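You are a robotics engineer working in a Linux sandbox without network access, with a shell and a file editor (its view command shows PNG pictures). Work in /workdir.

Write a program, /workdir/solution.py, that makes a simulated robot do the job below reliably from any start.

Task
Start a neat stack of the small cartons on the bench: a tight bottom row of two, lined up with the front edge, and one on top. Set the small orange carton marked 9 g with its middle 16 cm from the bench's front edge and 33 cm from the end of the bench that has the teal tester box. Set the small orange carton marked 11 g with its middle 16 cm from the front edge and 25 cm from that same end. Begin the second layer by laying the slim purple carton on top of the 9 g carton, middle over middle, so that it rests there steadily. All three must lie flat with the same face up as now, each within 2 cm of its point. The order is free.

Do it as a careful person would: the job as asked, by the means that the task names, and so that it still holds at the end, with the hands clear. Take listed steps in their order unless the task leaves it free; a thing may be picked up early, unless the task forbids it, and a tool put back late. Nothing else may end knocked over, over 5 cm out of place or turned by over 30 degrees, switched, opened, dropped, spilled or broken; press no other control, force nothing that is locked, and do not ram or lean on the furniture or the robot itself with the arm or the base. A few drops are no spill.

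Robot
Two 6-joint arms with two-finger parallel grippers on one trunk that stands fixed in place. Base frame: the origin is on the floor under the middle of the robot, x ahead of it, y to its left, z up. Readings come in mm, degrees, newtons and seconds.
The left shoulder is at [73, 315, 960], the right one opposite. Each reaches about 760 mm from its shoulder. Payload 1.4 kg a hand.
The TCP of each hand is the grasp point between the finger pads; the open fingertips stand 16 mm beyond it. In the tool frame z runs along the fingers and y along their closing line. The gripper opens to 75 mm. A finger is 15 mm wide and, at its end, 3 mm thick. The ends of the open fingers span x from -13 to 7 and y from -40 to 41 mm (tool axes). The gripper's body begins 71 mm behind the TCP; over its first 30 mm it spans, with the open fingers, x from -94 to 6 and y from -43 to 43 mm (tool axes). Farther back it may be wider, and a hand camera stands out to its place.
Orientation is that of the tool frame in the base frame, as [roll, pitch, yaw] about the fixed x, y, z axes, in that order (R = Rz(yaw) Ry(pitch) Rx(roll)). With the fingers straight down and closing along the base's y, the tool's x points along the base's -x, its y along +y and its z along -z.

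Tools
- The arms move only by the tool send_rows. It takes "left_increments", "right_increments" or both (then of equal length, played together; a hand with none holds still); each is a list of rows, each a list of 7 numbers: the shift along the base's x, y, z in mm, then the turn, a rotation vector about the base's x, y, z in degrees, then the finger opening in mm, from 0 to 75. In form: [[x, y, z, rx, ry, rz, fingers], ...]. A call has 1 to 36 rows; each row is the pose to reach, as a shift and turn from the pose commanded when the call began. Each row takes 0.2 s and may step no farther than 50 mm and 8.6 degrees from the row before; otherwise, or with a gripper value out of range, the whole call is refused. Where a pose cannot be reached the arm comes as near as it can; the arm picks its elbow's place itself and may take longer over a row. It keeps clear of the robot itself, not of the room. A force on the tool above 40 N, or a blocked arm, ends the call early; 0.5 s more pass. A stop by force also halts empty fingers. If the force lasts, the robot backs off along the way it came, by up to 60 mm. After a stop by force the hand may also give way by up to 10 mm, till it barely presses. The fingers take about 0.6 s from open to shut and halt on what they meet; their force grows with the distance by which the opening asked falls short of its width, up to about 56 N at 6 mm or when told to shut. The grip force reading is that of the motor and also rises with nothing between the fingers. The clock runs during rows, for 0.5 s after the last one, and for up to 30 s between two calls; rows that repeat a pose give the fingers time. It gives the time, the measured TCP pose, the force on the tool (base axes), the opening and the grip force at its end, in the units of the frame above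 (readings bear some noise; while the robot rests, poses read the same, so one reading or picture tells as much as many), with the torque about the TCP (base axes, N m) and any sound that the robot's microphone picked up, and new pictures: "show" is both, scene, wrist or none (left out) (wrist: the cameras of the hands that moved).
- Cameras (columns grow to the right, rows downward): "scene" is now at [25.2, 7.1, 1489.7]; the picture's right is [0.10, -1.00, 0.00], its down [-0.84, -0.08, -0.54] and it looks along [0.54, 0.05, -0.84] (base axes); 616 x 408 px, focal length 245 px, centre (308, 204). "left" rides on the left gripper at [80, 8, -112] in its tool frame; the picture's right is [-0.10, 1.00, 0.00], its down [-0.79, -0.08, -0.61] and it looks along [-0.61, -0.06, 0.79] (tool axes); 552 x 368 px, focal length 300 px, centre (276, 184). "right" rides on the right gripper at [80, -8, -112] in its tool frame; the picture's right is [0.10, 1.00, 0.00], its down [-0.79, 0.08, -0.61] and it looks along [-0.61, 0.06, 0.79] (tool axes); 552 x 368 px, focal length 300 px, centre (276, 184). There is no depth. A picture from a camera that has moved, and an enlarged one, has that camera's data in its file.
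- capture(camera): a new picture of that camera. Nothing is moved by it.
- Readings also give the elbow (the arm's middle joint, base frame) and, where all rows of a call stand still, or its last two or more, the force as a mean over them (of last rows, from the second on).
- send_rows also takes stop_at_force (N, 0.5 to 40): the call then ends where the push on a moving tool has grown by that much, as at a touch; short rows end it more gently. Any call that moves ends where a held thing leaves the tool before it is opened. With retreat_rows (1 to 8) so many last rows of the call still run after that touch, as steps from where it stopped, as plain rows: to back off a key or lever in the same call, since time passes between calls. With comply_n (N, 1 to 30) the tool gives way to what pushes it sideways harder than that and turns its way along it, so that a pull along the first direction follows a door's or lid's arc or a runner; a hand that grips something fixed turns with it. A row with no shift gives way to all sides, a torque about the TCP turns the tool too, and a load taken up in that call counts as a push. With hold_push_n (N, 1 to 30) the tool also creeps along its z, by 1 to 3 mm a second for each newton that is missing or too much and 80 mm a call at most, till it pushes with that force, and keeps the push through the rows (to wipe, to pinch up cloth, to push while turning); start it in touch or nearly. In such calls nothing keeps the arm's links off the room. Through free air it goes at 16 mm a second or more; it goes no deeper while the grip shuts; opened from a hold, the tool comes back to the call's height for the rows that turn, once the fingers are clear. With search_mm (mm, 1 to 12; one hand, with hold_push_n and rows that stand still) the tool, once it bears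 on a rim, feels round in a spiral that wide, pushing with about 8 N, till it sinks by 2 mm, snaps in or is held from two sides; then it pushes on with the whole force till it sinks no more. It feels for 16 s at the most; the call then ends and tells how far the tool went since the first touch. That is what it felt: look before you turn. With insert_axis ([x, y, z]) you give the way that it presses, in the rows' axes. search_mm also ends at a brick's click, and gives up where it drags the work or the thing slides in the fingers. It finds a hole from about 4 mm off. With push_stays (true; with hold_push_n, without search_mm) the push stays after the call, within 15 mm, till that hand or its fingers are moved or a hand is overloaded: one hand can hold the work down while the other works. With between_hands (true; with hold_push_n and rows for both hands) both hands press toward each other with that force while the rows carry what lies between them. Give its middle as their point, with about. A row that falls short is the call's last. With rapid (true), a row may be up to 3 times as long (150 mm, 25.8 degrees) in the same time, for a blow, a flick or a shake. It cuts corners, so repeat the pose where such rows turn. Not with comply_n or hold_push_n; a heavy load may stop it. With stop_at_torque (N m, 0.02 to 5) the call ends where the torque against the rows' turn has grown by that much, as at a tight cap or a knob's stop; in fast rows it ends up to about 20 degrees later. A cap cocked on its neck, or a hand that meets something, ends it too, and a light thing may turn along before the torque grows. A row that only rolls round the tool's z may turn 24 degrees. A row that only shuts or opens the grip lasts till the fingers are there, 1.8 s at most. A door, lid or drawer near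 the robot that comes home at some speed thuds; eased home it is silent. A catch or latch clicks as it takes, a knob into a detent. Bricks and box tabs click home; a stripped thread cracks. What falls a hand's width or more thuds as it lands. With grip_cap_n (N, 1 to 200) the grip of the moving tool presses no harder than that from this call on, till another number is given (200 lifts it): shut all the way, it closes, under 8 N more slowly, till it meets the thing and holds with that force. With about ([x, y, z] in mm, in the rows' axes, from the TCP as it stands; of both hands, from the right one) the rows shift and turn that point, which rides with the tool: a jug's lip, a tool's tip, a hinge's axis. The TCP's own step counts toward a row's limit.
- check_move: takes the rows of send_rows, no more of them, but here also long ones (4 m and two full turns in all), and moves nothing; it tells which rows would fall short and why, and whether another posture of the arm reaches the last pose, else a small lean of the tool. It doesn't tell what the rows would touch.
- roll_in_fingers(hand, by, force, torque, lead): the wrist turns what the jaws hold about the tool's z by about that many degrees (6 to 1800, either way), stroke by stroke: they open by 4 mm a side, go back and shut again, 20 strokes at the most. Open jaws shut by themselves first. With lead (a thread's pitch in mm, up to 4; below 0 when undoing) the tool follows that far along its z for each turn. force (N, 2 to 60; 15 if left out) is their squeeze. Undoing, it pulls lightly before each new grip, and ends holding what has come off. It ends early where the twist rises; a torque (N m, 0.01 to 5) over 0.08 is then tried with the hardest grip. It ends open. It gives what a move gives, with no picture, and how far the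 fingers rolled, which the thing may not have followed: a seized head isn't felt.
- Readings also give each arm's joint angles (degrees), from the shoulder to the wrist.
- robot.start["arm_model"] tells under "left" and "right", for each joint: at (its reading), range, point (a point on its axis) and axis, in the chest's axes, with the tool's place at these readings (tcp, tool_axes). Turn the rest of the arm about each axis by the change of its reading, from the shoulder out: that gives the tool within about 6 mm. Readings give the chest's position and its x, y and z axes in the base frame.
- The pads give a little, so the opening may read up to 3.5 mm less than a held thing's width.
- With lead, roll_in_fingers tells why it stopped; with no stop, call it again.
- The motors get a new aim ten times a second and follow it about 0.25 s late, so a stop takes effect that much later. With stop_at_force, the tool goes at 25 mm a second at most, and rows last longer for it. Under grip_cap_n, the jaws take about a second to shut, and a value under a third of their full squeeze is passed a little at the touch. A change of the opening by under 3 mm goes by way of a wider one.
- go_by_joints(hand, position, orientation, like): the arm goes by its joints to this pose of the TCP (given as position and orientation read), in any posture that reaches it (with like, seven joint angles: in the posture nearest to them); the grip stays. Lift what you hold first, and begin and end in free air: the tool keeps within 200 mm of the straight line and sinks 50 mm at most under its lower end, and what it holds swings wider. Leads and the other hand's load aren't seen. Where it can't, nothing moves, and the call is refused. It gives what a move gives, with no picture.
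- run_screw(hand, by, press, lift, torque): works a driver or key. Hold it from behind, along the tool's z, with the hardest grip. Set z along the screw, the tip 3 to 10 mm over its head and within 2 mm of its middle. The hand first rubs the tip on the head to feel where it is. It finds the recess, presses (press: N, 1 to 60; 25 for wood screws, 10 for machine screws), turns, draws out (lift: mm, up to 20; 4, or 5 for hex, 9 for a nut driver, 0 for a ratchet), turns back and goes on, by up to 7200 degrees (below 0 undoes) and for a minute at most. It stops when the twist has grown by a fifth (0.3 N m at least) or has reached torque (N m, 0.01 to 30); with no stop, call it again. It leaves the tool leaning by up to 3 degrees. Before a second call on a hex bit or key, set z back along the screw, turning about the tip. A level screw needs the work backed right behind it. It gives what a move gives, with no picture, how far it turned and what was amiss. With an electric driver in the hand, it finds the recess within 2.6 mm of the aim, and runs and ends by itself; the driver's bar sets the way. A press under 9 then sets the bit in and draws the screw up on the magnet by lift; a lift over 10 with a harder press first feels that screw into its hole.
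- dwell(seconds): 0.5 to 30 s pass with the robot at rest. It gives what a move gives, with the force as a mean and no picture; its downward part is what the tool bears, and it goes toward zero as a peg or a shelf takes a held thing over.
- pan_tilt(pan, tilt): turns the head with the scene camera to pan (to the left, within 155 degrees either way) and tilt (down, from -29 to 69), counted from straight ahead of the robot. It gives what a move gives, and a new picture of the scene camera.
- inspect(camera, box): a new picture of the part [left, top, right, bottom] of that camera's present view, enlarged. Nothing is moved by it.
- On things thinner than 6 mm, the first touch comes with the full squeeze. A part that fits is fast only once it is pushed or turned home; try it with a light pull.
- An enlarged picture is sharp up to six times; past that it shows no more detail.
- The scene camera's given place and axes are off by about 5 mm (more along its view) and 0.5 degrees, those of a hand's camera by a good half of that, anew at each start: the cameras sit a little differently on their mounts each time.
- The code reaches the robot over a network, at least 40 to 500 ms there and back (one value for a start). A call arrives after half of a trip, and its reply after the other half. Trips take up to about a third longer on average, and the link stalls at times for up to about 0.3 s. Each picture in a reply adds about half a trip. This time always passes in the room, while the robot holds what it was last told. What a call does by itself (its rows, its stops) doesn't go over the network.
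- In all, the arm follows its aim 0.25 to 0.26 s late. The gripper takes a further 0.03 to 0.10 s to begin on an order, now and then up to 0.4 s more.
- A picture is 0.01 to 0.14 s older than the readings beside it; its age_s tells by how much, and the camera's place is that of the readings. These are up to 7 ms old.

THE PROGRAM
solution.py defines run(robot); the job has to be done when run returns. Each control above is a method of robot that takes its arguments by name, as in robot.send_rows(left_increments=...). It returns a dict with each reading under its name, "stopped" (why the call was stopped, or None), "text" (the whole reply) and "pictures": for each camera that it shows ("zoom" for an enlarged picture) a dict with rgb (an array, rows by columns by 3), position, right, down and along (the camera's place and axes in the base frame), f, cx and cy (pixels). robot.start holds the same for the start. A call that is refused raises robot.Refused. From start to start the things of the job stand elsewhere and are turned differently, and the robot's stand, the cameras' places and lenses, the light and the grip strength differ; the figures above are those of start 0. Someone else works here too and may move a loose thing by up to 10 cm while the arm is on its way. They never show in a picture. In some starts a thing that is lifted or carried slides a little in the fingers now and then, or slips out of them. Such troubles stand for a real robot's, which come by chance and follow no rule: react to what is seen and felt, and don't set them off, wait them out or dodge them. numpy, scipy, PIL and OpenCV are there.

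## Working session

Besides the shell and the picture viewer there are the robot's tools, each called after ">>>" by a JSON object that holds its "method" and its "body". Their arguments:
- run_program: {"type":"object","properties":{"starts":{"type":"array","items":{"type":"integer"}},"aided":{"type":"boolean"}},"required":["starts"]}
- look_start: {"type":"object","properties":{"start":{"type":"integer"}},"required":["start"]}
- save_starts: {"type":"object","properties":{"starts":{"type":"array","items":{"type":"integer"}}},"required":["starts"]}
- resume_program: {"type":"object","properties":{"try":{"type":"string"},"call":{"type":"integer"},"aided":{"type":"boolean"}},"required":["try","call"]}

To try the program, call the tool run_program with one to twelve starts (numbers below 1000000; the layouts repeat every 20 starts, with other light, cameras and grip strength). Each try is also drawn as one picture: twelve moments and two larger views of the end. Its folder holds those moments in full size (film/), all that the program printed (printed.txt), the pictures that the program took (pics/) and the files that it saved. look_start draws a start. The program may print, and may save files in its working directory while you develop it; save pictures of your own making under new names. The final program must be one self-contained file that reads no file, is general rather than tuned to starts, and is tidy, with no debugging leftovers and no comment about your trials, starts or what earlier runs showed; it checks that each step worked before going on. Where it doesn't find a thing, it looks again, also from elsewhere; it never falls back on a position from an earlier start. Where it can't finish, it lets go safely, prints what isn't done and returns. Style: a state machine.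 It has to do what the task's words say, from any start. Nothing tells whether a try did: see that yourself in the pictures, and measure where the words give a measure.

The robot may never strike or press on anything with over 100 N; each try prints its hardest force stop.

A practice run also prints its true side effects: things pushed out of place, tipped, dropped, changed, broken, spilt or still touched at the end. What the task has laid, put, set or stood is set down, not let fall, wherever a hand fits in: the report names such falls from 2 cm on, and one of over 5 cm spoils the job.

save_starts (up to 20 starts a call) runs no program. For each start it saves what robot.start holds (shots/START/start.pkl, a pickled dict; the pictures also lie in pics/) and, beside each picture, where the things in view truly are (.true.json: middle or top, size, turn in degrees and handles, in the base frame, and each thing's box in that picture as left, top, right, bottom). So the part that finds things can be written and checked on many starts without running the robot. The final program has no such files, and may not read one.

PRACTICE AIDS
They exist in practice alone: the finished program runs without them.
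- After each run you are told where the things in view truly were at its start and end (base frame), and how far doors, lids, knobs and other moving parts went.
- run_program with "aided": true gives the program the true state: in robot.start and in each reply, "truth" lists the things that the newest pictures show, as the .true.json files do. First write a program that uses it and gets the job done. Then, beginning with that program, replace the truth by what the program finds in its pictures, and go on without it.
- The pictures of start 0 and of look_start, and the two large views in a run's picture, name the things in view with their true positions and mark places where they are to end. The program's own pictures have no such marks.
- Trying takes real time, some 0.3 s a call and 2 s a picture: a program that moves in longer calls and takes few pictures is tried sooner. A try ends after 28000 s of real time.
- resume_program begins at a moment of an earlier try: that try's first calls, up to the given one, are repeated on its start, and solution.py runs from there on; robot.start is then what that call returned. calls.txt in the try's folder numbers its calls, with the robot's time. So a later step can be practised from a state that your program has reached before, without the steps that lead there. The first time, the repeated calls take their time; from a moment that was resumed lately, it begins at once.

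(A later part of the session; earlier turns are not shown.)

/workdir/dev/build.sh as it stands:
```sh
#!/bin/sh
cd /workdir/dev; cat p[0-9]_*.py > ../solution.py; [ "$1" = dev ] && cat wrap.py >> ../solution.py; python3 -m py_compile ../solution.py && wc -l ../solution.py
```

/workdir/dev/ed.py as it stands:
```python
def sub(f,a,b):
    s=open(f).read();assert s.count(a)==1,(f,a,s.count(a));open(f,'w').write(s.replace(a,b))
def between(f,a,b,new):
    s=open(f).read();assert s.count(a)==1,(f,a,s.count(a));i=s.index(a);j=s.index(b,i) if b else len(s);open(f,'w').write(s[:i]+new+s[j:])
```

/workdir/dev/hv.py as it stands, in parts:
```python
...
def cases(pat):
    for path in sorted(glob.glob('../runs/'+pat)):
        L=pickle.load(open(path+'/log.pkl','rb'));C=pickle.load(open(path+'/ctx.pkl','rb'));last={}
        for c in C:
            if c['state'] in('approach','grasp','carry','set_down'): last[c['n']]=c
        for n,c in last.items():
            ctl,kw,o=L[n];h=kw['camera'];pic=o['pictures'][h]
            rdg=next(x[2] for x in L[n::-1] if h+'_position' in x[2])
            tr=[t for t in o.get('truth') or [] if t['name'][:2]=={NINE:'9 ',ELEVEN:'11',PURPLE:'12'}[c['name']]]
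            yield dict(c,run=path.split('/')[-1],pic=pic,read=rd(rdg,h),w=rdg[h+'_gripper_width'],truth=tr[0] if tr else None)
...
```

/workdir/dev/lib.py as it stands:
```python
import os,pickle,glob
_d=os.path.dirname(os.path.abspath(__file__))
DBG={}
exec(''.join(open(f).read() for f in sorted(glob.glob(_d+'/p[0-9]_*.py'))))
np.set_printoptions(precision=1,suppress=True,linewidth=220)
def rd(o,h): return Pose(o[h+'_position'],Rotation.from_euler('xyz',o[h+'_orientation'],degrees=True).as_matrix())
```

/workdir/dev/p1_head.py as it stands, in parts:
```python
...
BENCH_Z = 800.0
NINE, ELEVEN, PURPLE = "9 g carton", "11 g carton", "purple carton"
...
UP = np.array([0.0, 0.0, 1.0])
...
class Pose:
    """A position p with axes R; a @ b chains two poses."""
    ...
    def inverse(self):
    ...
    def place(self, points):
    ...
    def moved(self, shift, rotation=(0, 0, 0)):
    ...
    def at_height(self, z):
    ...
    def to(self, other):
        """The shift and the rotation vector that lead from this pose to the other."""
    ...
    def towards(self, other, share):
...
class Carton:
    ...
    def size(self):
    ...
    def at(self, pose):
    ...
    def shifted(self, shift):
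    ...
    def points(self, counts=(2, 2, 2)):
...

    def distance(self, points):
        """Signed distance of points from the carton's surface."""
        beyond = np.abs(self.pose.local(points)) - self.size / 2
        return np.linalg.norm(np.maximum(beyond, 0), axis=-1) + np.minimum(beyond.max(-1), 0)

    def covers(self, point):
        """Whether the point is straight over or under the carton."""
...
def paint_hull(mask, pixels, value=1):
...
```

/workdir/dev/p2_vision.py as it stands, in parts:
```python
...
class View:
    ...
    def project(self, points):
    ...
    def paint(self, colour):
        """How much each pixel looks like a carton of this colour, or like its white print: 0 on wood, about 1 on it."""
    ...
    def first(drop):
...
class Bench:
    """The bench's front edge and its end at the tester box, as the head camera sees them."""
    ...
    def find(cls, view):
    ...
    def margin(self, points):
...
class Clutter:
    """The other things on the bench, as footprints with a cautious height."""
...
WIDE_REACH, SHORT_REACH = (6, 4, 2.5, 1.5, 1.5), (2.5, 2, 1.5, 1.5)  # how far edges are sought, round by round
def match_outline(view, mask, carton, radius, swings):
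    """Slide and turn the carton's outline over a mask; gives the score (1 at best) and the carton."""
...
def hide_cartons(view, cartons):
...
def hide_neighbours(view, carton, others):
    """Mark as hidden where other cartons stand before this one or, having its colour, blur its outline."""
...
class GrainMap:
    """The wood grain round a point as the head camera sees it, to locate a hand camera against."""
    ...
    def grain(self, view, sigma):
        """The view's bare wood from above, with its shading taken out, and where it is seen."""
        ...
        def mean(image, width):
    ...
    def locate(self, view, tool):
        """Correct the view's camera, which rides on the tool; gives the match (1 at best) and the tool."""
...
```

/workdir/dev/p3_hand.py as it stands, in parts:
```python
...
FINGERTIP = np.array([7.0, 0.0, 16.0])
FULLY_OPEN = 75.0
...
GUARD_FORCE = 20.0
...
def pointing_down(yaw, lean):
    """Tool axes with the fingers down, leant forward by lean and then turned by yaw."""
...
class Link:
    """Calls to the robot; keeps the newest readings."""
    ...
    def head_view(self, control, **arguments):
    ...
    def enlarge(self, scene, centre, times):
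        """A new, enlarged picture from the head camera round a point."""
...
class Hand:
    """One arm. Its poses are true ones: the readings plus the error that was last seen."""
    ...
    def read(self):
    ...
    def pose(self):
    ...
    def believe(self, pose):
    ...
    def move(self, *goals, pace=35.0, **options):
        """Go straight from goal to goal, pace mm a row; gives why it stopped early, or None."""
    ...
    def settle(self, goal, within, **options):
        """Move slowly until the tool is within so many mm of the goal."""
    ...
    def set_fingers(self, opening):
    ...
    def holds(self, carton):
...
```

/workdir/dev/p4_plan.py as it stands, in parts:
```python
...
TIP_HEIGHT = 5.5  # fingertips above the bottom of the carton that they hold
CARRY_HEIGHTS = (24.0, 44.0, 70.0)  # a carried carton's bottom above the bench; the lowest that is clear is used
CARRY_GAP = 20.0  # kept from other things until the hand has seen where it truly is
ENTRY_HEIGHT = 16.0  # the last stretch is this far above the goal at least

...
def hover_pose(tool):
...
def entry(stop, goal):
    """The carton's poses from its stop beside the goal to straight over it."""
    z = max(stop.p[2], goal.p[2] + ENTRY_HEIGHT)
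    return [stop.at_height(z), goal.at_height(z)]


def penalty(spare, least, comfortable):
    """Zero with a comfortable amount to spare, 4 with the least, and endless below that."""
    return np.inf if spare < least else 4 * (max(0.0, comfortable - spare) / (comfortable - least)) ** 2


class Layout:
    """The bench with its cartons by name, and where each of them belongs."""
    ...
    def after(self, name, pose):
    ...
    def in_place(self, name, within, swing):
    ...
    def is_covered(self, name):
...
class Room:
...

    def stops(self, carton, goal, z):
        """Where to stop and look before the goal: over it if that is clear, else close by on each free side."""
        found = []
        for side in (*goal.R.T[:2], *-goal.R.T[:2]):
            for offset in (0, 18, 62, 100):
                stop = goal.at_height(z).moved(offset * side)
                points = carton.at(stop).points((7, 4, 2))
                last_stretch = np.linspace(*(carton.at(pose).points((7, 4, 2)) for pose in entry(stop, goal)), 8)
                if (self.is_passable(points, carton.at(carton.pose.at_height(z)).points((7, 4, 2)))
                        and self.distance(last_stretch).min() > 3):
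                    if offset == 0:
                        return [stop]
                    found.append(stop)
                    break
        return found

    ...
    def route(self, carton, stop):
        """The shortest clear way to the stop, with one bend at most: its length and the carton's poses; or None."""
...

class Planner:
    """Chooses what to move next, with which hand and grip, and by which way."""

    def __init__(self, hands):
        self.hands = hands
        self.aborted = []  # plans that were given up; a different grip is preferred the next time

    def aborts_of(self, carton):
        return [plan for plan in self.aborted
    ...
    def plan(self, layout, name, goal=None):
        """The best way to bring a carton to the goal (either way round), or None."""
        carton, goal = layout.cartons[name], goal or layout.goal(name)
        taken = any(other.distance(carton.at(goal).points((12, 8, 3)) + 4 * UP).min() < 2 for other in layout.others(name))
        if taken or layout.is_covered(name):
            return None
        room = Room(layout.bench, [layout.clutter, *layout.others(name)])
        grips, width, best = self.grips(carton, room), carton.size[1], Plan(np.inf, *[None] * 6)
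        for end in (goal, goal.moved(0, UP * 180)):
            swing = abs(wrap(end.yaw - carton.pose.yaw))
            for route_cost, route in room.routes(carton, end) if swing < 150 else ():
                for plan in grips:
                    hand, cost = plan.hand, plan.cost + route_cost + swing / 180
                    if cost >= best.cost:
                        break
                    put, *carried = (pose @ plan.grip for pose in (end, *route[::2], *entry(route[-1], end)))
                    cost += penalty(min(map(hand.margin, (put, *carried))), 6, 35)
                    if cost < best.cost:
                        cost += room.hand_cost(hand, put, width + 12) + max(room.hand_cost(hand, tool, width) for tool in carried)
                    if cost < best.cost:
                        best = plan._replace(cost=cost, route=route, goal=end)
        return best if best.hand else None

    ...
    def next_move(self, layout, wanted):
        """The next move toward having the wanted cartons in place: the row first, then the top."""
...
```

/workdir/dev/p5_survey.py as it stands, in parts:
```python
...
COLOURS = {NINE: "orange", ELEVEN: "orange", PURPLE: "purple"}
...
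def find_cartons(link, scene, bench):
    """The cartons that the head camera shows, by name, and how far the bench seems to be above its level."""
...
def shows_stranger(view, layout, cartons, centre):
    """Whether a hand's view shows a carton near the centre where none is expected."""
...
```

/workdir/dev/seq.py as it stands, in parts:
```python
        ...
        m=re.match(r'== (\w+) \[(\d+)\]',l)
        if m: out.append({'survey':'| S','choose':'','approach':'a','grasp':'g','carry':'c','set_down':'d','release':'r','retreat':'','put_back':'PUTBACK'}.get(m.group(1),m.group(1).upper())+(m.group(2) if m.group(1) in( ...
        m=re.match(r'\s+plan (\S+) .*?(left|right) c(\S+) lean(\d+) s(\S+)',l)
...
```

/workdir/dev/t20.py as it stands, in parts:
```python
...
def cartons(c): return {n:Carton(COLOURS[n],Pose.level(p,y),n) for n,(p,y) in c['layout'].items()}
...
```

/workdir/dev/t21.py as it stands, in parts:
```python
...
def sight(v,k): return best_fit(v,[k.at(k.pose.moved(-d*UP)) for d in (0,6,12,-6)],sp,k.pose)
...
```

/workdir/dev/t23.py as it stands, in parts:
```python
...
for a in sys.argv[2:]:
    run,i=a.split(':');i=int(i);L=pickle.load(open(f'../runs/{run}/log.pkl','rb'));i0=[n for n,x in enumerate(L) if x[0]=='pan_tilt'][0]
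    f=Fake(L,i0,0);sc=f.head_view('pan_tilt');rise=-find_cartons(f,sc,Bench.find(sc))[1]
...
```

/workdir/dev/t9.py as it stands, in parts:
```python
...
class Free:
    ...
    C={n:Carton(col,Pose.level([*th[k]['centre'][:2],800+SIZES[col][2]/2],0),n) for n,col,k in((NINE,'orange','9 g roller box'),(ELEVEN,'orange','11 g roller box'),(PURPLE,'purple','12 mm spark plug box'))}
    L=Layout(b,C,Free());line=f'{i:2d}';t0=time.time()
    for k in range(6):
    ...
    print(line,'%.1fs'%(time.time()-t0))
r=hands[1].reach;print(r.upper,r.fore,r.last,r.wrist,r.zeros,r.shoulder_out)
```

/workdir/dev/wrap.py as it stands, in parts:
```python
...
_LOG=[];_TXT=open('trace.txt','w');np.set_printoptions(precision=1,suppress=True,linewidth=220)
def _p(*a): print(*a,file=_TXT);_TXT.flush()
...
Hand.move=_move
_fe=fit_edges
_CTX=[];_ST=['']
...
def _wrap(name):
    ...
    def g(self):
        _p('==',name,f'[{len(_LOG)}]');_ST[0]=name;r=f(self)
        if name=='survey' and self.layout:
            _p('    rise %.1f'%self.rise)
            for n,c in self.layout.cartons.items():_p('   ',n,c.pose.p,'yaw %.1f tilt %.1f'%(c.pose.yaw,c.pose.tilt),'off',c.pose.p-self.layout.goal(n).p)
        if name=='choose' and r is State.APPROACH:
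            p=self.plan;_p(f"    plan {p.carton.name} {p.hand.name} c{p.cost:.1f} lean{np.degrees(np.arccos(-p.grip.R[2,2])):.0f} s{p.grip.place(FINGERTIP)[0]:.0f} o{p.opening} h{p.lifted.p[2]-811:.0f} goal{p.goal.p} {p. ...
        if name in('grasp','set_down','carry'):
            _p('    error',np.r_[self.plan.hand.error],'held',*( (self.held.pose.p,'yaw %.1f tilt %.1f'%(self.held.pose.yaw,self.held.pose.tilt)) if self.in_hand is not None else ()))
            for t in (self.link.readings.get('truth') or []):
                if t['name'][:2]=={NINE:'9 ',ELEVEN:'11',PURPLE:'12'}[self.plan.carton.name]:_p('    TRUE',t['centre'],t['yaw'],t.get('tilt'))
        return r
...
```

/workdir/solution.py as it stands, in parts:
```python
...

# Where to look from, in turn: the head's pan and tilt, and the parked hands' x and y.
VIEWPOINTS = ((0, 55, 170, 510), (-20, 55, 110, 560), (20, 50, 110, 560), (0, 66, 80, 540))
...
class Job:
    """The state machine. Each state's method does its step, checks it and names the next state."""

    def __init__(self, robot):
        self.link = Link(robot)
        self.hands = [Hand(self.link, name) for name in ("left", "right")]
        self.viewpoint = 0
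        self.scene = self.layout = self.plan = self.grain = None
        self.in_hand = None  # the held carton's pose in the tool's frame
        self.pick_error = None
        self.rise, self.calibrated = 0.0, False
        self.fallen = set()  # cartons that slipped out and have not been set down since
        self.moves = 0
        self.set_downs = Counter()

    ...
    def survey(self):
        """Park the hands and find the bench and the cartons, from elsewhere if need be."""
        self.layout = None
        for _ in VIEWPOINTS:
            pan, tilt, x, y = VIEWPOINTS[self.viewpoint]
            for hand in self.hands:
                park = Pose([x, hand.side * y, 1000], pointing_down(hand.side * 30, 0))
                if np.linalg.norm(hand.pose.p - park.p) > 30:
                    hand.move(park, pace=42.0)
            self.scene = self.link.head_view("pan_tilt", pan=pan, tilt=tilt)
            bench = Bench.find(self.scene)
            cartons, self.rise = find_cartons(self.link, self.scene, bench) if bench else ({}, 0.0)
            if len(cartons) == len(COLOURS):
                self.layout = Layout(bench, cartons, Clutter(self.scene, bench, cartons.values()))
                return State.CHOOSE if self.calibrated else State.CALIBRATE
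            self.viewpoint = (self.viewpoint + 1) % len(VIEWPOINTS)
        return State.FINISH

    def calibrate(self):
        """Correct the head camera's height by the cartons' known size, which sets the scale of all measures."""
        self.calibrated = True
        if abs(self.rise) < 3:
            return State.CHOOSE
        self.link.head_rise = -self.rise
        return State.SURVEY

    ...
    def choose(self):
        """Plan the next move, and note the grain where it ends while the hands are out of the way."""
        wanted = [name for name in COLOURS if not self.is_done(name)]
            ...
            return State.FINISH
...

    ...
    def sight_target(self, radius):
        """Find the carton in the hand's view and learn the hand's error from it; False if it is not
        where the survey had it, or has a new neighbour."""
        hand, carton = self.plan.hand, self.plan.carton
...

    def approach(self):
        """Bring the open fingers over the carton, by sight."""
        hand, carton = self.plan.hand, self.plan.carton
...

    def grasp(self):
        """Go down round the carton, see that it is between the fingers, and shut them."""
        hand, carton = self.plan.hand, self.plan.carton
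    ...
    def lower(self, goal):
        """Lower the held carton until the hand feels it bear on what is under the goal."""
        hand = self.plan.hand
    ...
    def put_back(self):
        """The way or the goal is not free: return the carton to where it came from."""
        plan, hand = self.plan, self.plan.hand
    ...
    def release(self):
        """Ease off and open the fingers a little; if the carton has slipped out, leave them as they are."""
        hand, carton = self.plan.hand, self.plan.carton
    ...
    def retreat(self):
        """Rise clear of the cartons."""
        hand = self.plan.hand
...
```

```bash
cd /workdir/dev; cat > p6_job.py <<'E'
# ---------------------------------------------------------------- the job

class State(Enum):
    SURVEY = auto()
    CALIBRATE = auto()
    CHOOSE = auto()
    APPROACH = auto()
    GRASP = auto()
    CARRY = auto()
    LINE_UP = auto()
    SET_DOWN = auto()
    PUT_BACK = auto()
    RELEASE = auto()
    ABORT = auto()
    RETREAT = auto()
    LET_GO = auto()
    FINISH = auto()


# Where to look from, in turn: the head's pan and tilt, and the parked hands' x and y.
VIEWPOINTS = ((0, 55, 170, 510), (-20, 55, 110, 560), (20, 50, 110, 560), (0, 66, 80, 540))
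NEAT = (8.0, 5.0)  # off its point and out of line: beyond this a carton is set again, at first
GOOD = (14.0, 10.0)  # beyond this it is not done
MOST_MOVES = 20

# How far the carton may seem to be from where it is expected: the radius to search and the fit's spread.
FIRST_SIGHT, NEXT_SIGHT = (40, (20, 20, 10, 4, 4, 10)), (14, (6, 6, 5, 2, 2, 3))
BETWEEN_PADS = (8, 3, 8, 0.01, 4, 0.01)  # spread for a held carton, which can only slide and pivot


class Job:
    """The state machine. Each state's method does its step, checks it and names the next state."""

    def __init__(self, robot):
        self.link = Link(robot)
        self.hands = [Hand(self.link, name) for name in ("left", "right")]
        self.planner = Planner(self.hands)
        self.viewpoint = 0
        self.scene = self.layout = self.plan = self.grain = None
        self.in_hand = None  # the held carton's pose in the tool's frame
        self.pick_error = None
        self.rise, self.calibrated = 0.0, False
        self.fallen = set()  # cartons that slipped out and have not been set down since
        self.moves = 0
        self.set_downs = Counter()

    def run(self):
        state = State.SURVEY
        while state is not State.FINISH:
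            try:
                state = getattr(self, state.name.lower())()
            except self.link.robot.Refused as refusal:
                print("The robot refused a call:", refusal)
                state = State.FINISH if state is State.LET_GO else State.LET_GO
        self.report()

    # ------------------------------------------------------------ looking and choosing

    def survey(self):
        """Park the hands and find the bench and the cartons, from elsewhere if need be."""
        self.layout = self.plan = None
        for _ in VIEWPOINTS:
            pan, tilt, x, y = VIEWPOINTS[self.viewpoint]
            for hand in self.hands:
                park = Pose([x, hand.side * y, 1000], pointing_down(hand.side * 30, 0))
                if np.linalg.norm(hand.pose.p - park.p) > 30:
                    hand.move(park, pace=42.0)
            self.scene = self.link.head_view("pan_tilt", pan=pan, tilt=tilt)
            bench = Bench.find(self.scene)
            cartons, self.rise = find_cartons(self.link, self.scene, bench) if bench else ({}, 0.0)
            if len(cartons) == len(COLOURS):
                self.layout = Layout(bench, cartons, Clutter(self.scene, bench, cartons.values()))
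                return State.CHOOSE if self.calibrated else State.CALIBRATE
            self.viewpoint = (self.viewpoint + 1) % len(VIEWPOINTS)
        return State.FINISH

    def calibrate(self):
        """Correct the head camera's height by the cartons' known size, which sets the scale of all measures."""
        self.calibrated = True
        if abs(self.rise) < 3:
            return State.CHOOSE
        self.link.head_rise = -self.rise
        return State.SURVEY

    def is_done(self, name, limits):
        return name not in self.fallen and self.layout.in_place(name, *limits)

    def choose(self):
        """Plan the next move, and note the grain where it ends while the hands are out of the way."""
        fussy = [name for name in COLOURS if self.set_downs[name] < 2 and not self.layout.is_covered(name)]
        wanted = [name for name in COLOURS if not self.is_done(name, NEAT if name in fussy else GOOD)]
        if not wanted or self.moves >= MOST_MOVES:
            return State.FINISH
        self.moves += 1
        self.plan = self.planner.next_move(self.layout, wanted)
        if self.plan is None:
            return State.FINISH
        self.grain = GrainMap(self.link.enlarge(self.scene, self.plan.goal.p, 3), self.plan.goal.p)
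        return State.APPROACH

    @property
    def wary(self):
        """Whether to heed small signs of a change; not when the survey has just shown them to be false."""
        return not self.planner.aborts_of(self.plan.carton)

    def look(self, carton):
        """A picture from the working hand, for finding this carton in."""
        view = self.plan.hand.look()
        hide_neighbours(view, carton, self.layout.others(carton.name))
        return view

    # ------------------------------------------------------------ picking up

    def sight_target(self, radius, spread):
        """Find the carton in the hand's view and learn the hand's error from it; False if it is not
        where the survey had it, or has a new neighbour."""
        hand, carton = self.plan.hand, self.plan.carton
        view = self.look(carton)
        outline = np.clip(view.paint(carton.colour), 0.6 * view.hidden, 1)
        _, matched = match_outline(view, outline, carton, radius, range(-12, 13, 3))
        share, seen = best_fit(view, [carton, matched], spread, carton.pose)
        correction = carton.pose @ seen.pose.inverse()
        tool, view.pose = correction @ hand.pose, correction @ view.pose
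        surprise = min(np.linalg.norm(tool.p - expected.p) for expected in (hand.pose, hand.read()))
        if share < 0.55 or surprise > (24 if self.wary else 36):
            return False
        hand.believe(tool)
        return not (self.wary and shows_stranger(view, self.layout, self.layout.cartons.values(), carton.pose.p))

    def approach(self):
        """Bring the open fingers over the carton, by sight."""
        hand, carton = self.plan.hand, self.plan.carton
        hover = hover_pose(carton.pose @ self.plan.grip)
        hand.opening = self.plan.opening
        if hand.move(hover_pose(hover), hover.moved(8 * UP)) or not self.sight_target(*FIRST_SIGHT):
            return State.ABORT
        if hand.settle(hover, 3.0) or not self.sight_target(*NEXT_SIGHT):
            return State.ABORT
        return State.GRASP

    def grasp(self):
        """Go down round the carton, see that it is between the fingers, and shut them."""
        hand, carton = self.plan.hand, self.plan.carton
        pick = carton.pose @ self.plan.grip
        for _ in range(3):
            hand.move(pick, pace=15.0, stop_at_force=GUARD_FORCE)
            if not self.sight_target(*NEXT_SIGHT):
                return State.ABORT
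            miss = np.abs(carton.pose.R.T @ (hand.pose.p - pick.p))
            if np.all(miss < (5, 2.5, 2.5)):
                break
        if np.any(miss > (12, 8, 7)):
            return State.ABORT
        hand.set_fingers(0.0)
        if not hand.holds(carton):
            hand.set_fingers(self.plan.opening)
            return State.ABORT
        lying = hand.pose.inverse() @ carton.pose
        across = np.sign(lying.R[1, 1]) * np.array([0.0, 1.0, 0.0])
        self.in_hand = lying.moved(lying.p * [0, -1, 0], np.degrees(np.cross(lying.R[:, 1], across)))
        self.pick_error = hand.error
        return State.CARRY

    # ------------------------------------------------------------ carrying and setting down

    @property
    def held(self):
        return self.plan.carton.at(self.plan.hand.pose @ self.in_hand)

    @property
    def holding(self):
        return self.in_hand is not None and self.plan.hand.holds(self.plan.carton)

    def tool_for(self, pose):
        return pose @ self.in_hand.inverse()

    def bring(self, *poses, **options):
        """Move the carton through these poses if it is still held; gives why that stopped early, or None."""
        return self.plan.hand.move(*map(self.tool_for, poses), **options) if self.holding else "not held"

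    def sight_held(self):
        """Measure how the carton sits in the fingers now, as it may have slid; gives the view."""
        held = self.held
        view = self.look(held)
        share, seen = best_fit(view, [held.shifted(-slid * UP) for slid in (0, 6, 12, -6)], BETWEEN_PADS, held.pose)
        if share > 0.5:
            self.in_hand = self.plan.hand.pose.inverse() @ seen.pose
        return view

    def sight_place(self):
        """Locate the carton in the hand and the hand by the grain; gives the view, or None without a match."""
        view = self.sight_held()
        match, tool = self.grain.locate(view, self.plan.hand.pose)
        if match < 0.45:
            return None
        self.plan.hand.believe(tool)
        return view

    def carry(self):
        """Lift the carton and bring it, low over the bench and round the other things, beside its goal."""
        self.bring(self.plan.route[0], pace=10.0)
        self.sight_held()
        stopped = self.bring(*self.plan.route, pace=20.0)
        if not self.holding:
            return State.RELEASE
        return State.PUT_BACK if stopped else State.LINE_UP

    def line_up(self):
        """See where the hand truly is and that the goal is as it was, and go over the goal."""
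        plan, stop = self.plan, self.plan.route[-1]
        view = self.sight_place()
        if view is None and np.linalg.norm(plan.goal.p - plan.carton.pose.p) > 110:
            # Too far to go on unguided: the carton is set down here and the rest becomes a short move.
            self.plan = plan._replace(goal=stop.at_height(BENCH_Z + plan.carton.size[2] / 2))
        elif view and self.wary and not goal_is_ready(view, self.layout, self.held, plan.goal):
            return State.PUT_BACK
        self.bring(*entry(stop, self.plan.goal), self.plan.goal.moved(10 * UP), pace=9.0)
        return State.SET_DOWN if self.holding else State.RELEASE

    def lower(self, goal):
        """Lower the held carton until the hand feels it bear on what is under the goal."""
        self.bring(goal, pace=6.0, stop_at_force=GUARD_FORCE)
        for depth in (7, 12, 17):
            pressed = goal.moved(-depth * UP)
            if self.bring(pressed, pace=6.0, stop_at_force=GUARD_FORCE) or self.held.pose.p[2] - pressed.p[2] > 4.5:
                break

    def set_down(self):
        """Trim the carton's place by sight, lower it, and see that it has come down on its goal."""
        hand, goal = self.plan.hand, self.plan.goal
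        for attempt in range(3):
            if attempt:
                self.bring(self.held.pose.moved(8 * UP), pace=6.0)
            self.sight_place()
            if self.holding:
                hand.settle(self.tool_for(goal.moved(8 * UP)), 1.5)
                self.lower(goal)
            if not self.holding:
                return State.RELEASE
            self.sight_place()
            shift, rotation = self.held.pose.to(goal)
            if np.linalg.norm(shift[:2]) < 3.5 and abs(rotation[2]) < 2.5 and shift[2] > -6:
                break
        self.set_downs[self.plan.carton.name] += 1
        self.fallen.discard(self.plan.carton.name)
        return State.RELEASE

    def put_back(self):
        """The way or the goal is not free: return the carton to where it came from."""
        plan, hand = self.plan, self.plan.hand
        self.planner.aborted.append(plan)
        reached = np.argmin([np.linalg.norm(pose.p - self.held.pose.p) for pose in plan.route])
        self.bring(*plan.route[reached::-1], pace=20.0)
        hand.error = self.pick_error
        self.bring(plan.carton.pose.moved(10 * UP), pace=9.0, stop_at_force=GUARD_FORCE)
        self.lower(plan.carton.pose)
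        return State.RELEASE

    def release(self):
        """Ease off and open the fingers a little; if the carton has slipped out, leave them as they are."""
        hand, carton = self.plan.hand, self.plan.carton
        if self.holding:
            hand.move(hand.pose.moved(0.7 * UP))
        else:
            self.fallen.add(carton.name)
        hand.set_fingers(min(max(hand.width, carton.size[1]) + 14, FULLY_OPEN) if hand.width > 10 else hand.width)
        self.in_hand = None
        return State.RETREAT

    def abort(self):
        """The carton was not where or as it was expected: note that, and go to look again."""
        self.planner.aborted.append(self.plan)
        return State.RETREAT

    def retreat(self):
        """Rise clear of the cartons."""
        hand = self.plan.hand
        clear = hand.pose.moved(30 * UP)
        for _ in range(2):
            hand.move(clear, hover_pose(clear), pace=15.0)
            if hand.pose.p[2] > clear.p[2]:
                hand.opening = FULLY_OPEN
                return State.SURVEY
        self.layout = None
        return State.FINISH

    def let_go(self):
        """The job cannot go on: set down what is held and take the hand away."""
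        if self.holding:
            self.lower(self.held.pose.at_height(BENCH_Z + self.held.size[2] / 2))
            self.release()
        if self.plan:
            self.retreat()
        self.layout = None
        return State.FINISH

    def report(self):
        if self.layout is None:
            print("Not done: the three cartons were not seen in their places.")
            return
        undone = [name for name in COLOURS if not self.is_done(name, GOOD)]
        print(f"Not done: not set in place: {', '.join(undone)}." if undone else "Done: the three cartons are stacked.")


def run(robot):
    Job(robot).run()
E
cat >> p5_survey.py <<'E'
def goal_is_ready(view, layout, held, goal):
    """Whether a hand's view shows nothing new at the goal, and what is to bear the held carton unmoved."""
    others = layout.others(held.name)
    if shows_stranger(view, layout, [held, *others], goal.p):
        return False
    hide_cartons(view, [held])
    for base in others:
        if base.covers(goal.p):
            face = np.zeros_like(view.hidden)
            paint_hull(face, view.project(base.points()[1::2]))
            face = (face > 0) & (view.hidden == 0)
            if face.sum() > 200 and np.mean(view.paint(base.colour)[face] > 0.35) < 0.7:
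                return False
    return True


E
cat > /tmp/e.py <<'E'
from ed import *
sub('wrap.py',"h{p.lifted.p[2]-811:.0f}","h{p.route[0].p[2]-811:.0f} stop{(p.route[-1].p-p.goal.p)[:2]} bend{(p.route[7].p-(p.route[0].p+p.route[-1].p)/2)[:2]}")
between('wrap.py',"_fe=fit_edges","_loc=",'''_bf=best_fit
_CTX=[];_ST=[''];_JOB=[]
def best_fit(v,starts,sp,prior=None,reaches=WIDE_REACH):
    q,k=_bf(v,starts,sp,prior,reaches);c=starts[0]
    if _ST[0]=='survey' and reaches is WIDE_REACH: return q,k
    _CTX.append(dict(n=len(_LOG),state=_ST[0],cam=(v.pose.p,v.pose.R),colour=c.colour,name=c.name,start=(c.pose.p,c.pose.R),fit=(k.pose.p,k.pose.R),q=q,spread=sp))
    _p(f'      [{len(_LOG)}] fit {c.colour} q{q:.2f} d{np.r_[c.pose.to(k.pose)]} at{k.pose.p} yaw{k.pose.yaw:.1f} tilt{k.pose.tilt:.1f}',*[f"TRUE {t['centre']} {t['yaw']} {t.get('tilt')}" for t in (_LOG[-1][2].get('truth') or []) if c.name and t['name'][:2]=={NINE:'9 ',ELEVEN:'11',PURPLE:'12'}[c.name]]);return q,k
''')
sub('wrap.py',"if name in('grasp','set_down','carry'):","if name in('grasp','set_down'):")
sub('seq.py',"'carry':'c',","'carry':'c','line_up':'l','calibrate':'',")
sub('hv.py',"'carry','set_down')","'carry','line_up','set_down')")
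between('t9.py',"    L=Layout(b,C,Free())","r=hands[1]",'''    L=Layout(b,C,Free());line=f'{i:2d}';t0=time.time();P=Planner(hands)
    for k in range(6):
        w=[n for n in C if not L.in_place(n,5,4)]
        if not w:break
        p=P.next_move(L,w)
        if p is None:line+=' NONE';break
        tool=p.carton.pose@p.grip;lean=np.degrees(np.arccos(-tool.R[2,2]));f=lambda a:'%.0f,%.0f'%tuple(a[:2])
        line+=f" | {p.carton.name[:2]} {p.hand.name[0]} c{p.cost:.1f} L{lean:.0f} s{(p.grip.place(FINGERTIP))[0]:.0f} h{p.route[0].p[2]-811:.0f} st{f(p.route[-1].p-p.goal.p)} b{f(p.route[7].p-(p.route[0].p+p.route[-1].p)/2)} m{p.hand.margin(tool):.0f}"
        L=L.after(p.carton.name,p.goal)
    print(line,'%.1fs'%(time.time()-t0))
''')
E
PYTHONPATH=. python3 /tmp/e.py; python3 t9.py
```

```text
 0 | 11 r c0.9 L20 s0 h24 st0,-0 b0,0 m124 | 9  l c2.3 L20 s0 h24 st0,18 b0,0 m148 | pu l c3.7 L35 s0 h24 st62,-0 b0,0 m41 1.7s
 1 | 11 r c1.2 L25 s0 h24 st0,0 b0,0 m118 | 9  l c1.4 L30 s0 h24 st0,18 b0,0 m143 | pu r c6.0 L40 s0 h24 st-62,0 b-120,-120 m47 2.7s
 2 | 9  l c1.3 L20 s0 h24 st0,0 b0,0 m156 | 11 r c1.6 L20 s0 h24 st0,-18 b-30,0 m152 | pu r c5.5 L45 s0 h24 st62,-0 b30,0 m158 3.2s
 3 | 11 r c1.1 L20 s0 h24 st0,0 b0,0 m166 | 9  l c1.8 L20 s0 h24 st0,18 b0,0 m160 | pu r c3.3 L20 s0 h24 st62,-0 b0,0 m75 3.4s
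 4 | 9  l c1.5 L20 s0 h24 st0,0 b0,0 m172 | 11 r c2.0 L25 s-8 h24 st0,-18 b-30,0 m181 | pu l c4.7 L40 s-11 h24 st62,-0 b30,0 m38 3.3s
 5 | 11 r c1.0 L20 s0 h24 st0,0 b0,-30 m119 | 9  l c1.5 L20 s0 h24 st0,18 b0,0 m155 | pu r c5.1 L40 s-11 h24 st62,-0 b0,0 m89 2.6s
 6 | 11 r c1.2 L20 s0 h24 st0,0 b-30,0 m166 | 9  l c1.7 L20 s0 h24 st0,18 b0,0 m168 | pu r c4.4 L35 s0 h24 st62,-0 b30,0 m134 4.0s
 7 | 11 r c0.9 L20 s0 h24 st0,0 b0,0 m169 | 9  l c1.8 L20 s0 h24 st0,18 b0,0 m135 | pu r c3.3 L30 s0 h24 st62,-0 b0,0 m73 2.9s
 8 | 9  l c0.9 L20 s0 h24 st0,0 b0,0 m89 | 11 r c1.8 L35 s0 h24 st0,-18 b0,0 m163 | pu r c9.6 L45 s-11 h44 st0,0 b0,0 m41 2.6s
 9 | 9  l c1.1 L20 s0 h24 st0,-0 b0,0 m135 | 11 r c1.5 L20 s0 h24 st0,-18 b0,0 m176 | pu r c5.4 L40 s-11 h24 st62,-0 b0,0 m123 3.5s
10 | 11 r c1.0 L20 s0 h24 st0,0 b0,0 m171 | 9  l c1.3 L20 s0 h24 st0,18 b0,0 m155 | pu l c4.0 L35 s-11 h24 st62,-0 b30,0 m40 2.5s
11 | 11 r c1.0 L20 s0 h24 st0,0 b0,-30 m156 | 9  l c1.8 L25 s0 h24 st0,18 b0,0 m174 | pu r c4.0 L35 s0 h24 st62,-0 b0,0 m89 3.2s
12 | 9  l c1.2 L20 s0 h24 st0,0 b0,0 m149 | 11 r c1.4 L20 s0 h24 st0,-18 b0,0 m151 | pu r c5.4 L40 s-11 h24 st62,-0 b0,0 m87 3.1s
13 | 9  l c1.1 L20 s0 h24 st0,-0 b0,0 m183 | 11 r c7.9 L20 s-8 h44 st0,-0 b0,0 m150 | pu r c4.2 L30 s0 h24 st62,-0 b60,0 m156 4.2s
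14 | 11 r c1.0 L25 s0 h24 st0,0 b0,0 m103 | 9  l c1.6 L30 s0 h24 st0,18 b0,0 m149 | pu l c8.1 L45 s-27 h24 st0,100 b0,90 m34 2.3s
15 | 11 r c0.9 L20 s0 h24 st0,0 b0,0 m136 | 9  l c2.0 L20 s0 h24 st0,18 b0,0 m182 | pu l c4.6 L40 s-11 h24 st62,-0 b0,0 m39 2.4s
16 | 9  l c1.3 L20 s0 h24 st0,0 b0,0 m115 | 11 r c1.8 L35 s0 h24 st0,-18 b-30,0 m105 | pu l c6.7 L45 s-11 h24 st0,100 b60,90 m44 2.6s
17 | 9  r c0.8 L20 s0 h24 st0,-0 b0,0 m45 | 11 r c5.7 L20 s0 h44 st0,0 b0,0 m168 | pu r c4.0 L20 s0 h24 st-62,0 b-60,-60 m146 4.2s
18 | 11 r c0.9 L20 s0 h24 st0,0 b0,0 m145 | 9  l c1.5 L20 s0 h24 st0,18 b0,0 m161 | pu r c3.1 L20 s0 h24 st62,-0 b0,0 m70 3.5s
19 | 11 r c0.9 L20 s0 h24 st0,0 b0,0 m123 | 9  l c1.3 L20 s0 h24 st0,18 b0,0 m144 | pu r c5.1 L40 s-11 h24 st62,-0 b0,0 m92 2.4s
263.9547318623283 252.33372780367196 73.94689672210235 [ -44.    -0.  -166.3] [ 90.   13.7 -13.8] 20.008499795197036
```

```bash
cd /workdir/dev; cat > t24.py <<'E'
import re,glob,numpy as np
np.set_printoptions(precision=1,suppress=True,linewidth=200)
R={}
for p in sorted(glob.glob('../runs/00[567]_start*')):
    L=open(p+'/trace.txt').read().split('\n');name=None
    for i,l in enumerate(L):
        m=re.match(r'\s+plan (\S+)',l)
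        if m:name=m[1]
        if l.startswith('== set_down'):
            g=re.search(r'grain (\S+) d\[(.*?)\]',' '.join(L[i+1:i+4]));f=re.search(r'fit \w+ q(\S+) d\[(.*?)\]',' '.join(L[i+1:i+3]))
            if g and f:R.setdefault(name=='purple',[]).append((p[8:],*map(float,g[2].split()[:3]),float(f[2].split()[2])))
for k,v in R.items():
    A=np.array([x[1:] for x in v]);print('purple' if k else 'orange',len(A));print(' dz',np.sort(A[:,2]));print(' dxy',np.sort(np.hypot(A[:,0],A[:,1])));print(' slide',np.sort(A[:,3])[:12])
E
python3 t24.py
```

```text
orange 44
 dz [-4.8 -4.7 -4.6 -4.4 -3.6 -3.5 -3.4 -3.2 -3.1 -3.  -3.  -2.9 -2.8 -2.6 -2.6 -2.5 -2.4 -2.3 -2.3 -2.2 -2.1 -2.1 -2.  -1.9 -1.5 -1.4 -1.4 -1.4 -1.3 -1.3 -1.2 -1.2 -1.1 -1.  -1.  -0.9 -0.8 -0.8 -0.7
 -0.7 -0.2  0.4  1.   1.9]
 dxy [ 0.3  1.8  2.3  2.3  2.6  2.9  2.9  3.1  3.1  3.3  3.4  3.6  3.8  4.   4.2  4.2  4.5  4.7  5.   5.2  5.2  5.4  5.6  5.7  5.8  5.9  6.1  6.5  6.5  6.6  6.7  6.8  7.   7.6  7.9  9.6  9.7  9.7 11.2
 11.8 11.9 13.  13.3 14.3]
 slide [-6.5 -5.8 -2.9 -2.5 -2.1 -1.1 -0.7 -0.7 -0.7 -0.5 -0.3 -0.2]
purple 28
 dz [-5.3 -4.4 -4.2 -3.6 -3.4 -3.2 -3.  -2.8 -2.4 -2.4 -2.3 -2.  -2.  -1.9 -1.6 -1.5 -1.3 -1.  -0.1 -0.1  0.1  0.4  0.7  0.9  1.7  3.8  4.7  9.7]
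 dxy [ 0.9  1.9  2.   2.8  3.2  3.2  3.6  4.3  4.5  4.7  4.8  5.4  5.8  5.9  6.   6.1  6.5  6.7  7.7  8.1  8.9  9.5  9.7 11.2 12.3 12.4 12.8 13. ]
 slide [-16.7  -4.2  -1.4  -1.4  -1.4  -1.3  -1.   -1.   -0.6  -0.4  -0.3  -0.3]
```

```bash
cd /workdir/dev; cat > /tmp/e.py <<'E'
from ed import *
f='p4_plan.py'
sub(f,"ENTRY_HEIGHT = 16.0","ENTRY_HEIGHT = 20.0")
sub(f,'''    return [stop.at_height(z), goal.at_height(z)]''','''    return [stop.towards(goal, share).at_height(z) for share in np.linspace(0, 1, 5)]''')
between(f,"    def stops(self","class Planner",'''    def keeps_gap(self, points, origins):
        """Whether carried points keep a gap that grows with their distance from where they were picked up."""
        gap = np.minimum(0.3 * np.linalg.norm(points - origins, axis=-1), CARRY_GAP)
        return bool(np.all(self.distance(points) >= gap))

    def stops(self, carton, goal):
        """Where the lifted carton may stop before the goal: over it if that is clear, else short of it or beside it."""
        def is_clear(pose):
            return self.keeps_gap(*carton.sweep([pose, carton.pose]))

        over = goal.at_height(carton.pose.p[2])
        if is_clear(over):
            return [over]
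        found = list(itertools.takewhile(is_clear, (carton.pose.towards(over, n / 20) for n in range(20))))[-1:]
        for side in (*goal.R.T[:2], *-goal.R.T[:2]):
            found += [stop for stop in (over.moved(offset * side) for offset in (18, 62, 100)) if is_clear(stop)][:1]
        return [stop for stop in found if self.distance(carton.sweep(entry(stop, goal))).min() > 5]

    def route(self, carton, stop):
        """The lifted carton's poses on the shortest clear way to the stop, with one bend at most; or None."""
        shares = np.linspace(0, 1, 15)
        line = np.linspace(carton.pose.p, stop.p, len(shares))
        ways = []
        for delay in (0.0, 0.5):
            turning = np.clip((shares - delay) / (1 - delay), 0, 1)
            poses = [Pose(p, carton.pose.towards(stop, share).R) for p, share in zip(line, turning)]
            swept = carton.sweep(poses)
            for bend in itertools.product(range(-120, 121, 30), range(-120, 121, 30), [0]):
                if not any(bend) or self.bench.margin(line[7] + bend) > 70:
                    detour = np.outer(1 - np.abs(2 * shares - 1), bend)
                    ways.append((path_length(line + detour) + 0.1 * np.linalg.norm(bend) + 40 * delay, poses, swept, detour))
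        for _, poses, swept, detour in sorted(ways, key=lambda way: way[0]):
            if self.keeps_gap(swept + detour[:, None], swept[0]):
                return [pose.moved(shift) for pose, shift in zip(poses, detour)]
        return None

    def routes(self, carton, goal):
        """Clear ways to carry a carton to a stop before its goal, with their costs: the low ones first."""
        for extra, height in enumerate(CARRY_HEIGHTS):
            lifted = carton.shifted((height - carton.lift) * UP)
            for stop in self.stops(lifted, goal) if height > carton.lift + 12 else ():
                route = self.route(lifted, stop)
                if route:
                    length = path_length([pose.p for pose in route]) + 2 * np.linalg.norm((stop.p - goal.p)[:2])
                    yield 4 * extra + length / 200, route


''')
sub(f,"def penalty(",'''def path_length(points):
    return np.linalg.norm(np.diff(points, axis=0), axis=1).sum()


def penalty(''')
sub(f,"*entry(route[-1], end)))","*entry(route[-1], end)[::2]))")
sub('p1_head.py',"    def distance(self, points):\n        \"\"\"Signed","    def sweep(self, poses):\n        \"\"\"Points all over the carton at each of these poses.\"\"\"\n        return np.array([self.at(pose).points((7, 4, 2)) for pose in poses])\n\n    def distance(self, points):\n        \"\"\"Signed")
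f='p6_job.py'
between(f,"        if view is None and np.linalg","        elif view and",'''        end = plan.carton.at(plan.goal)
        if view is None and end.lift < 4 and np.linalg.norm(end.pose.p - plan.carton.pose.p) > 60:
            # Too far to go on unguided beside a neighbour: set down here, which leaves only a short move.
            self.plan = plan._replace(goal=stop.at_height(end.pose.p[2]))
''')
E
PYTHONPATH=. python3 /tmp/e.py; python3 t9.py
```

```text
 0 | 11 r c0.9 L20 s0 h24 st0,0 b0,0 m124 | 9  l c2.3 L20 s0 h24 st-0,17 b0,0 m148 | pu l c3.7 L35 s0 h24 st62,-0 b0,0 m41 3.1s
 1 | 11 r c1.2 L25 s0 h24 st0,0 b0,0 m118 | 9  l c1.4 L30 s0 h24 st-3,16 b0,0 m143 | pu r c5.1 L40 s0 h24 st90,-110 b0,0 m47 4.8s
 2 | 9  l c1.3 L20 s0 h24 st0,0 b0,0 m156 | 11 r c1.6 L20 s0 h24 st0,-18 b-30,0 m152 | pu r c3.7 L25 s0 h24 st62,-124 b0,0 m74 6.1s
 3 | 11 r c1.1 L20 s0 h24 st0,0 b0,0 m166 | 9  l c1.8 L20 s0 h24 st-1,12 b0,0 m160 | pu r c3.3 L20 s0 h24 st62,-0 b0,0 m75 5.4s
 4 | 9  l c1.5 L20 s0 h24 st0,0 b0,0 m172 | 11 r c2.0 L25 s-8 h24 st0,-18 b-30,0 m181 | pu r c3.4 L30 s0 h24 st75,-69 b0,0 m53 5.3s
 5 | 11 r c1.0 L20 s0 h24 st0,0 b0,-30 m119 | 9  l c1.5 L20 s0 h24 st0,18 b0,0 m155 | pu r c3.6 L30 s0 h24 st80,-66 b0,0 m40 3.9s
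 6 | 11 r c1.2 L20 s0 h24 st0,0 b-30,0 m166 | 9  l c1.7 L20 s0 h24 st0,18 b0,0 m168 | pu r c3.6 L20 s0 h24 st65,-128 b0,0 m68 5.8s
 7 | 11 r c0.9 L20 s0 h24 st0,0 b0,0 m169 | 9  l c1.8 L20 s0 h24 st-2,12 b0,0 m135 | pu r c3.1 L25 s0 h24 st79,-43 b0,0 m54 4.1s
 8 | 9  l c0.9 L20 s0 h24 st0,0 b0,0 m89 | 11 r c1.8 L35 s0 h24 st-6,-15 b0,0 m163 | pu r c6.2 L45 s-11 h24 st89,-97 b0,0 m41 3.1s
 9 | 9  l c1.1 L20 s0 h24 st0,0 b0,0 m135 | 11 r c1.5 L20 s0 h24 st-2,-17 b0,0 m176 | pu r c3.8 L25 s0 h24 st81,-121 b0,0 m49 5.2s
10 | 11 r c1.0 L20 s0 h24 st0,0 b0,0 m171 | 9  l c1.3 L20 s0 h24 st-2,14 b0,0 m155 | pu r c3.6 L30 s-11 h24 st79,-37 b0,0 m38 3.6s
11 | 11 r c1.0 L20 s0 h24 st0,0 b0,-30 m156 | 9  l c1.8 L25 s0 h24 st0,18 b0,0 m174 | pu r c3.2 L25 s0 h24 st77,-63 b0,0 m48 4.3s
12 | 9  l c1.2 L20 s0 h24 st0,0 b0,0 m149 | 11 r c1.4 L20 s0 h24 st0,-16 b0,0 m151 | pu r c4.0 L30 s0 h24 st88,-86 b0,0 m35 4.9s
13 | 9  l c1.1 L20 s0 h24 st0,0 b0,0 m183 | 11 r c7.9 L20 s-8 h44 st0,0 b0,-0 m150 | pu r c3.9 L20 s0 h24 st12,-160 b0,0 m174 6.7s
14 | 11 r c1.0 L25 s0 h24 st0,0 b0,0 m103 | 9  l c1.6 L30 s0 h24 st0,18 b0,0 m149 | pu r c6.6 L45 s-19 h24 st84,-25 b0,0 m35 3.1s
15 | 11 r c0.9 L20 s0 h24 st0,0 b0,0 m136 | 9  l c2.0 L20 s0 h24 st-1,14 b0,0 m182 | pu r c3.9 L35 s0 h24 st80,-34 b0,0 m35 3.3s
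16 | 9  l c1.3 L20 s0 h24 st0,0 b0,0 m115 | 11 r c1.8 L35 s0 h24 st0,-18 b-30,0 m105 | pu l c5.4 L45 s-11 h24 st83,-66 b0,0 m44 3.7s
17 | 9  r c0.8 L20 s0 h24 st0,0 b0,-0 m45 | 11 r c5.7 L20 s0 h44 st0,0 b0,0 m168 | pu r c3.9 L20 s0 h24 st7,-160 b0,0 m146 7.5s
18 | 11 r c0.9 L20 s0 h24 st0,0 b0,0 m145 | 9  l c1.5 L20 s0 h24 st0,18 b0,0 m161 | pu r c3.1 L20 s0 h24 st62,-0 b0,0 m70 5.5s
19 | 11 r c0.9 L20 s0 h24 st0,0 b0,0 m123 | 9  l c1.3 L20 s0 h24 st-0,15 b0,0 m144 | pu r c3.6 L30 s0 h24 st80,-69 b0,0 m43 4.0s
263.9547318623283 252.33372780367196 73.94689672210235 [ -44.    -0.  -166.3] [ 90.   13.7 -13.8] 20.008499795197036
```

```bash
cd /workdir/dev; python3 - <<'E'
from ed import *
sub('p4_plan.py',"+ 2 * np.linalg.norm((stop.p","+ 3 * np.linalg.norm((stop.p")
sub('p4_plan.py',"(24.0, 44.0, 70.0)","(24.0, 46.0, 70.0)")
E
./build.sh dev
```

```text
1466 ../solution.py
```

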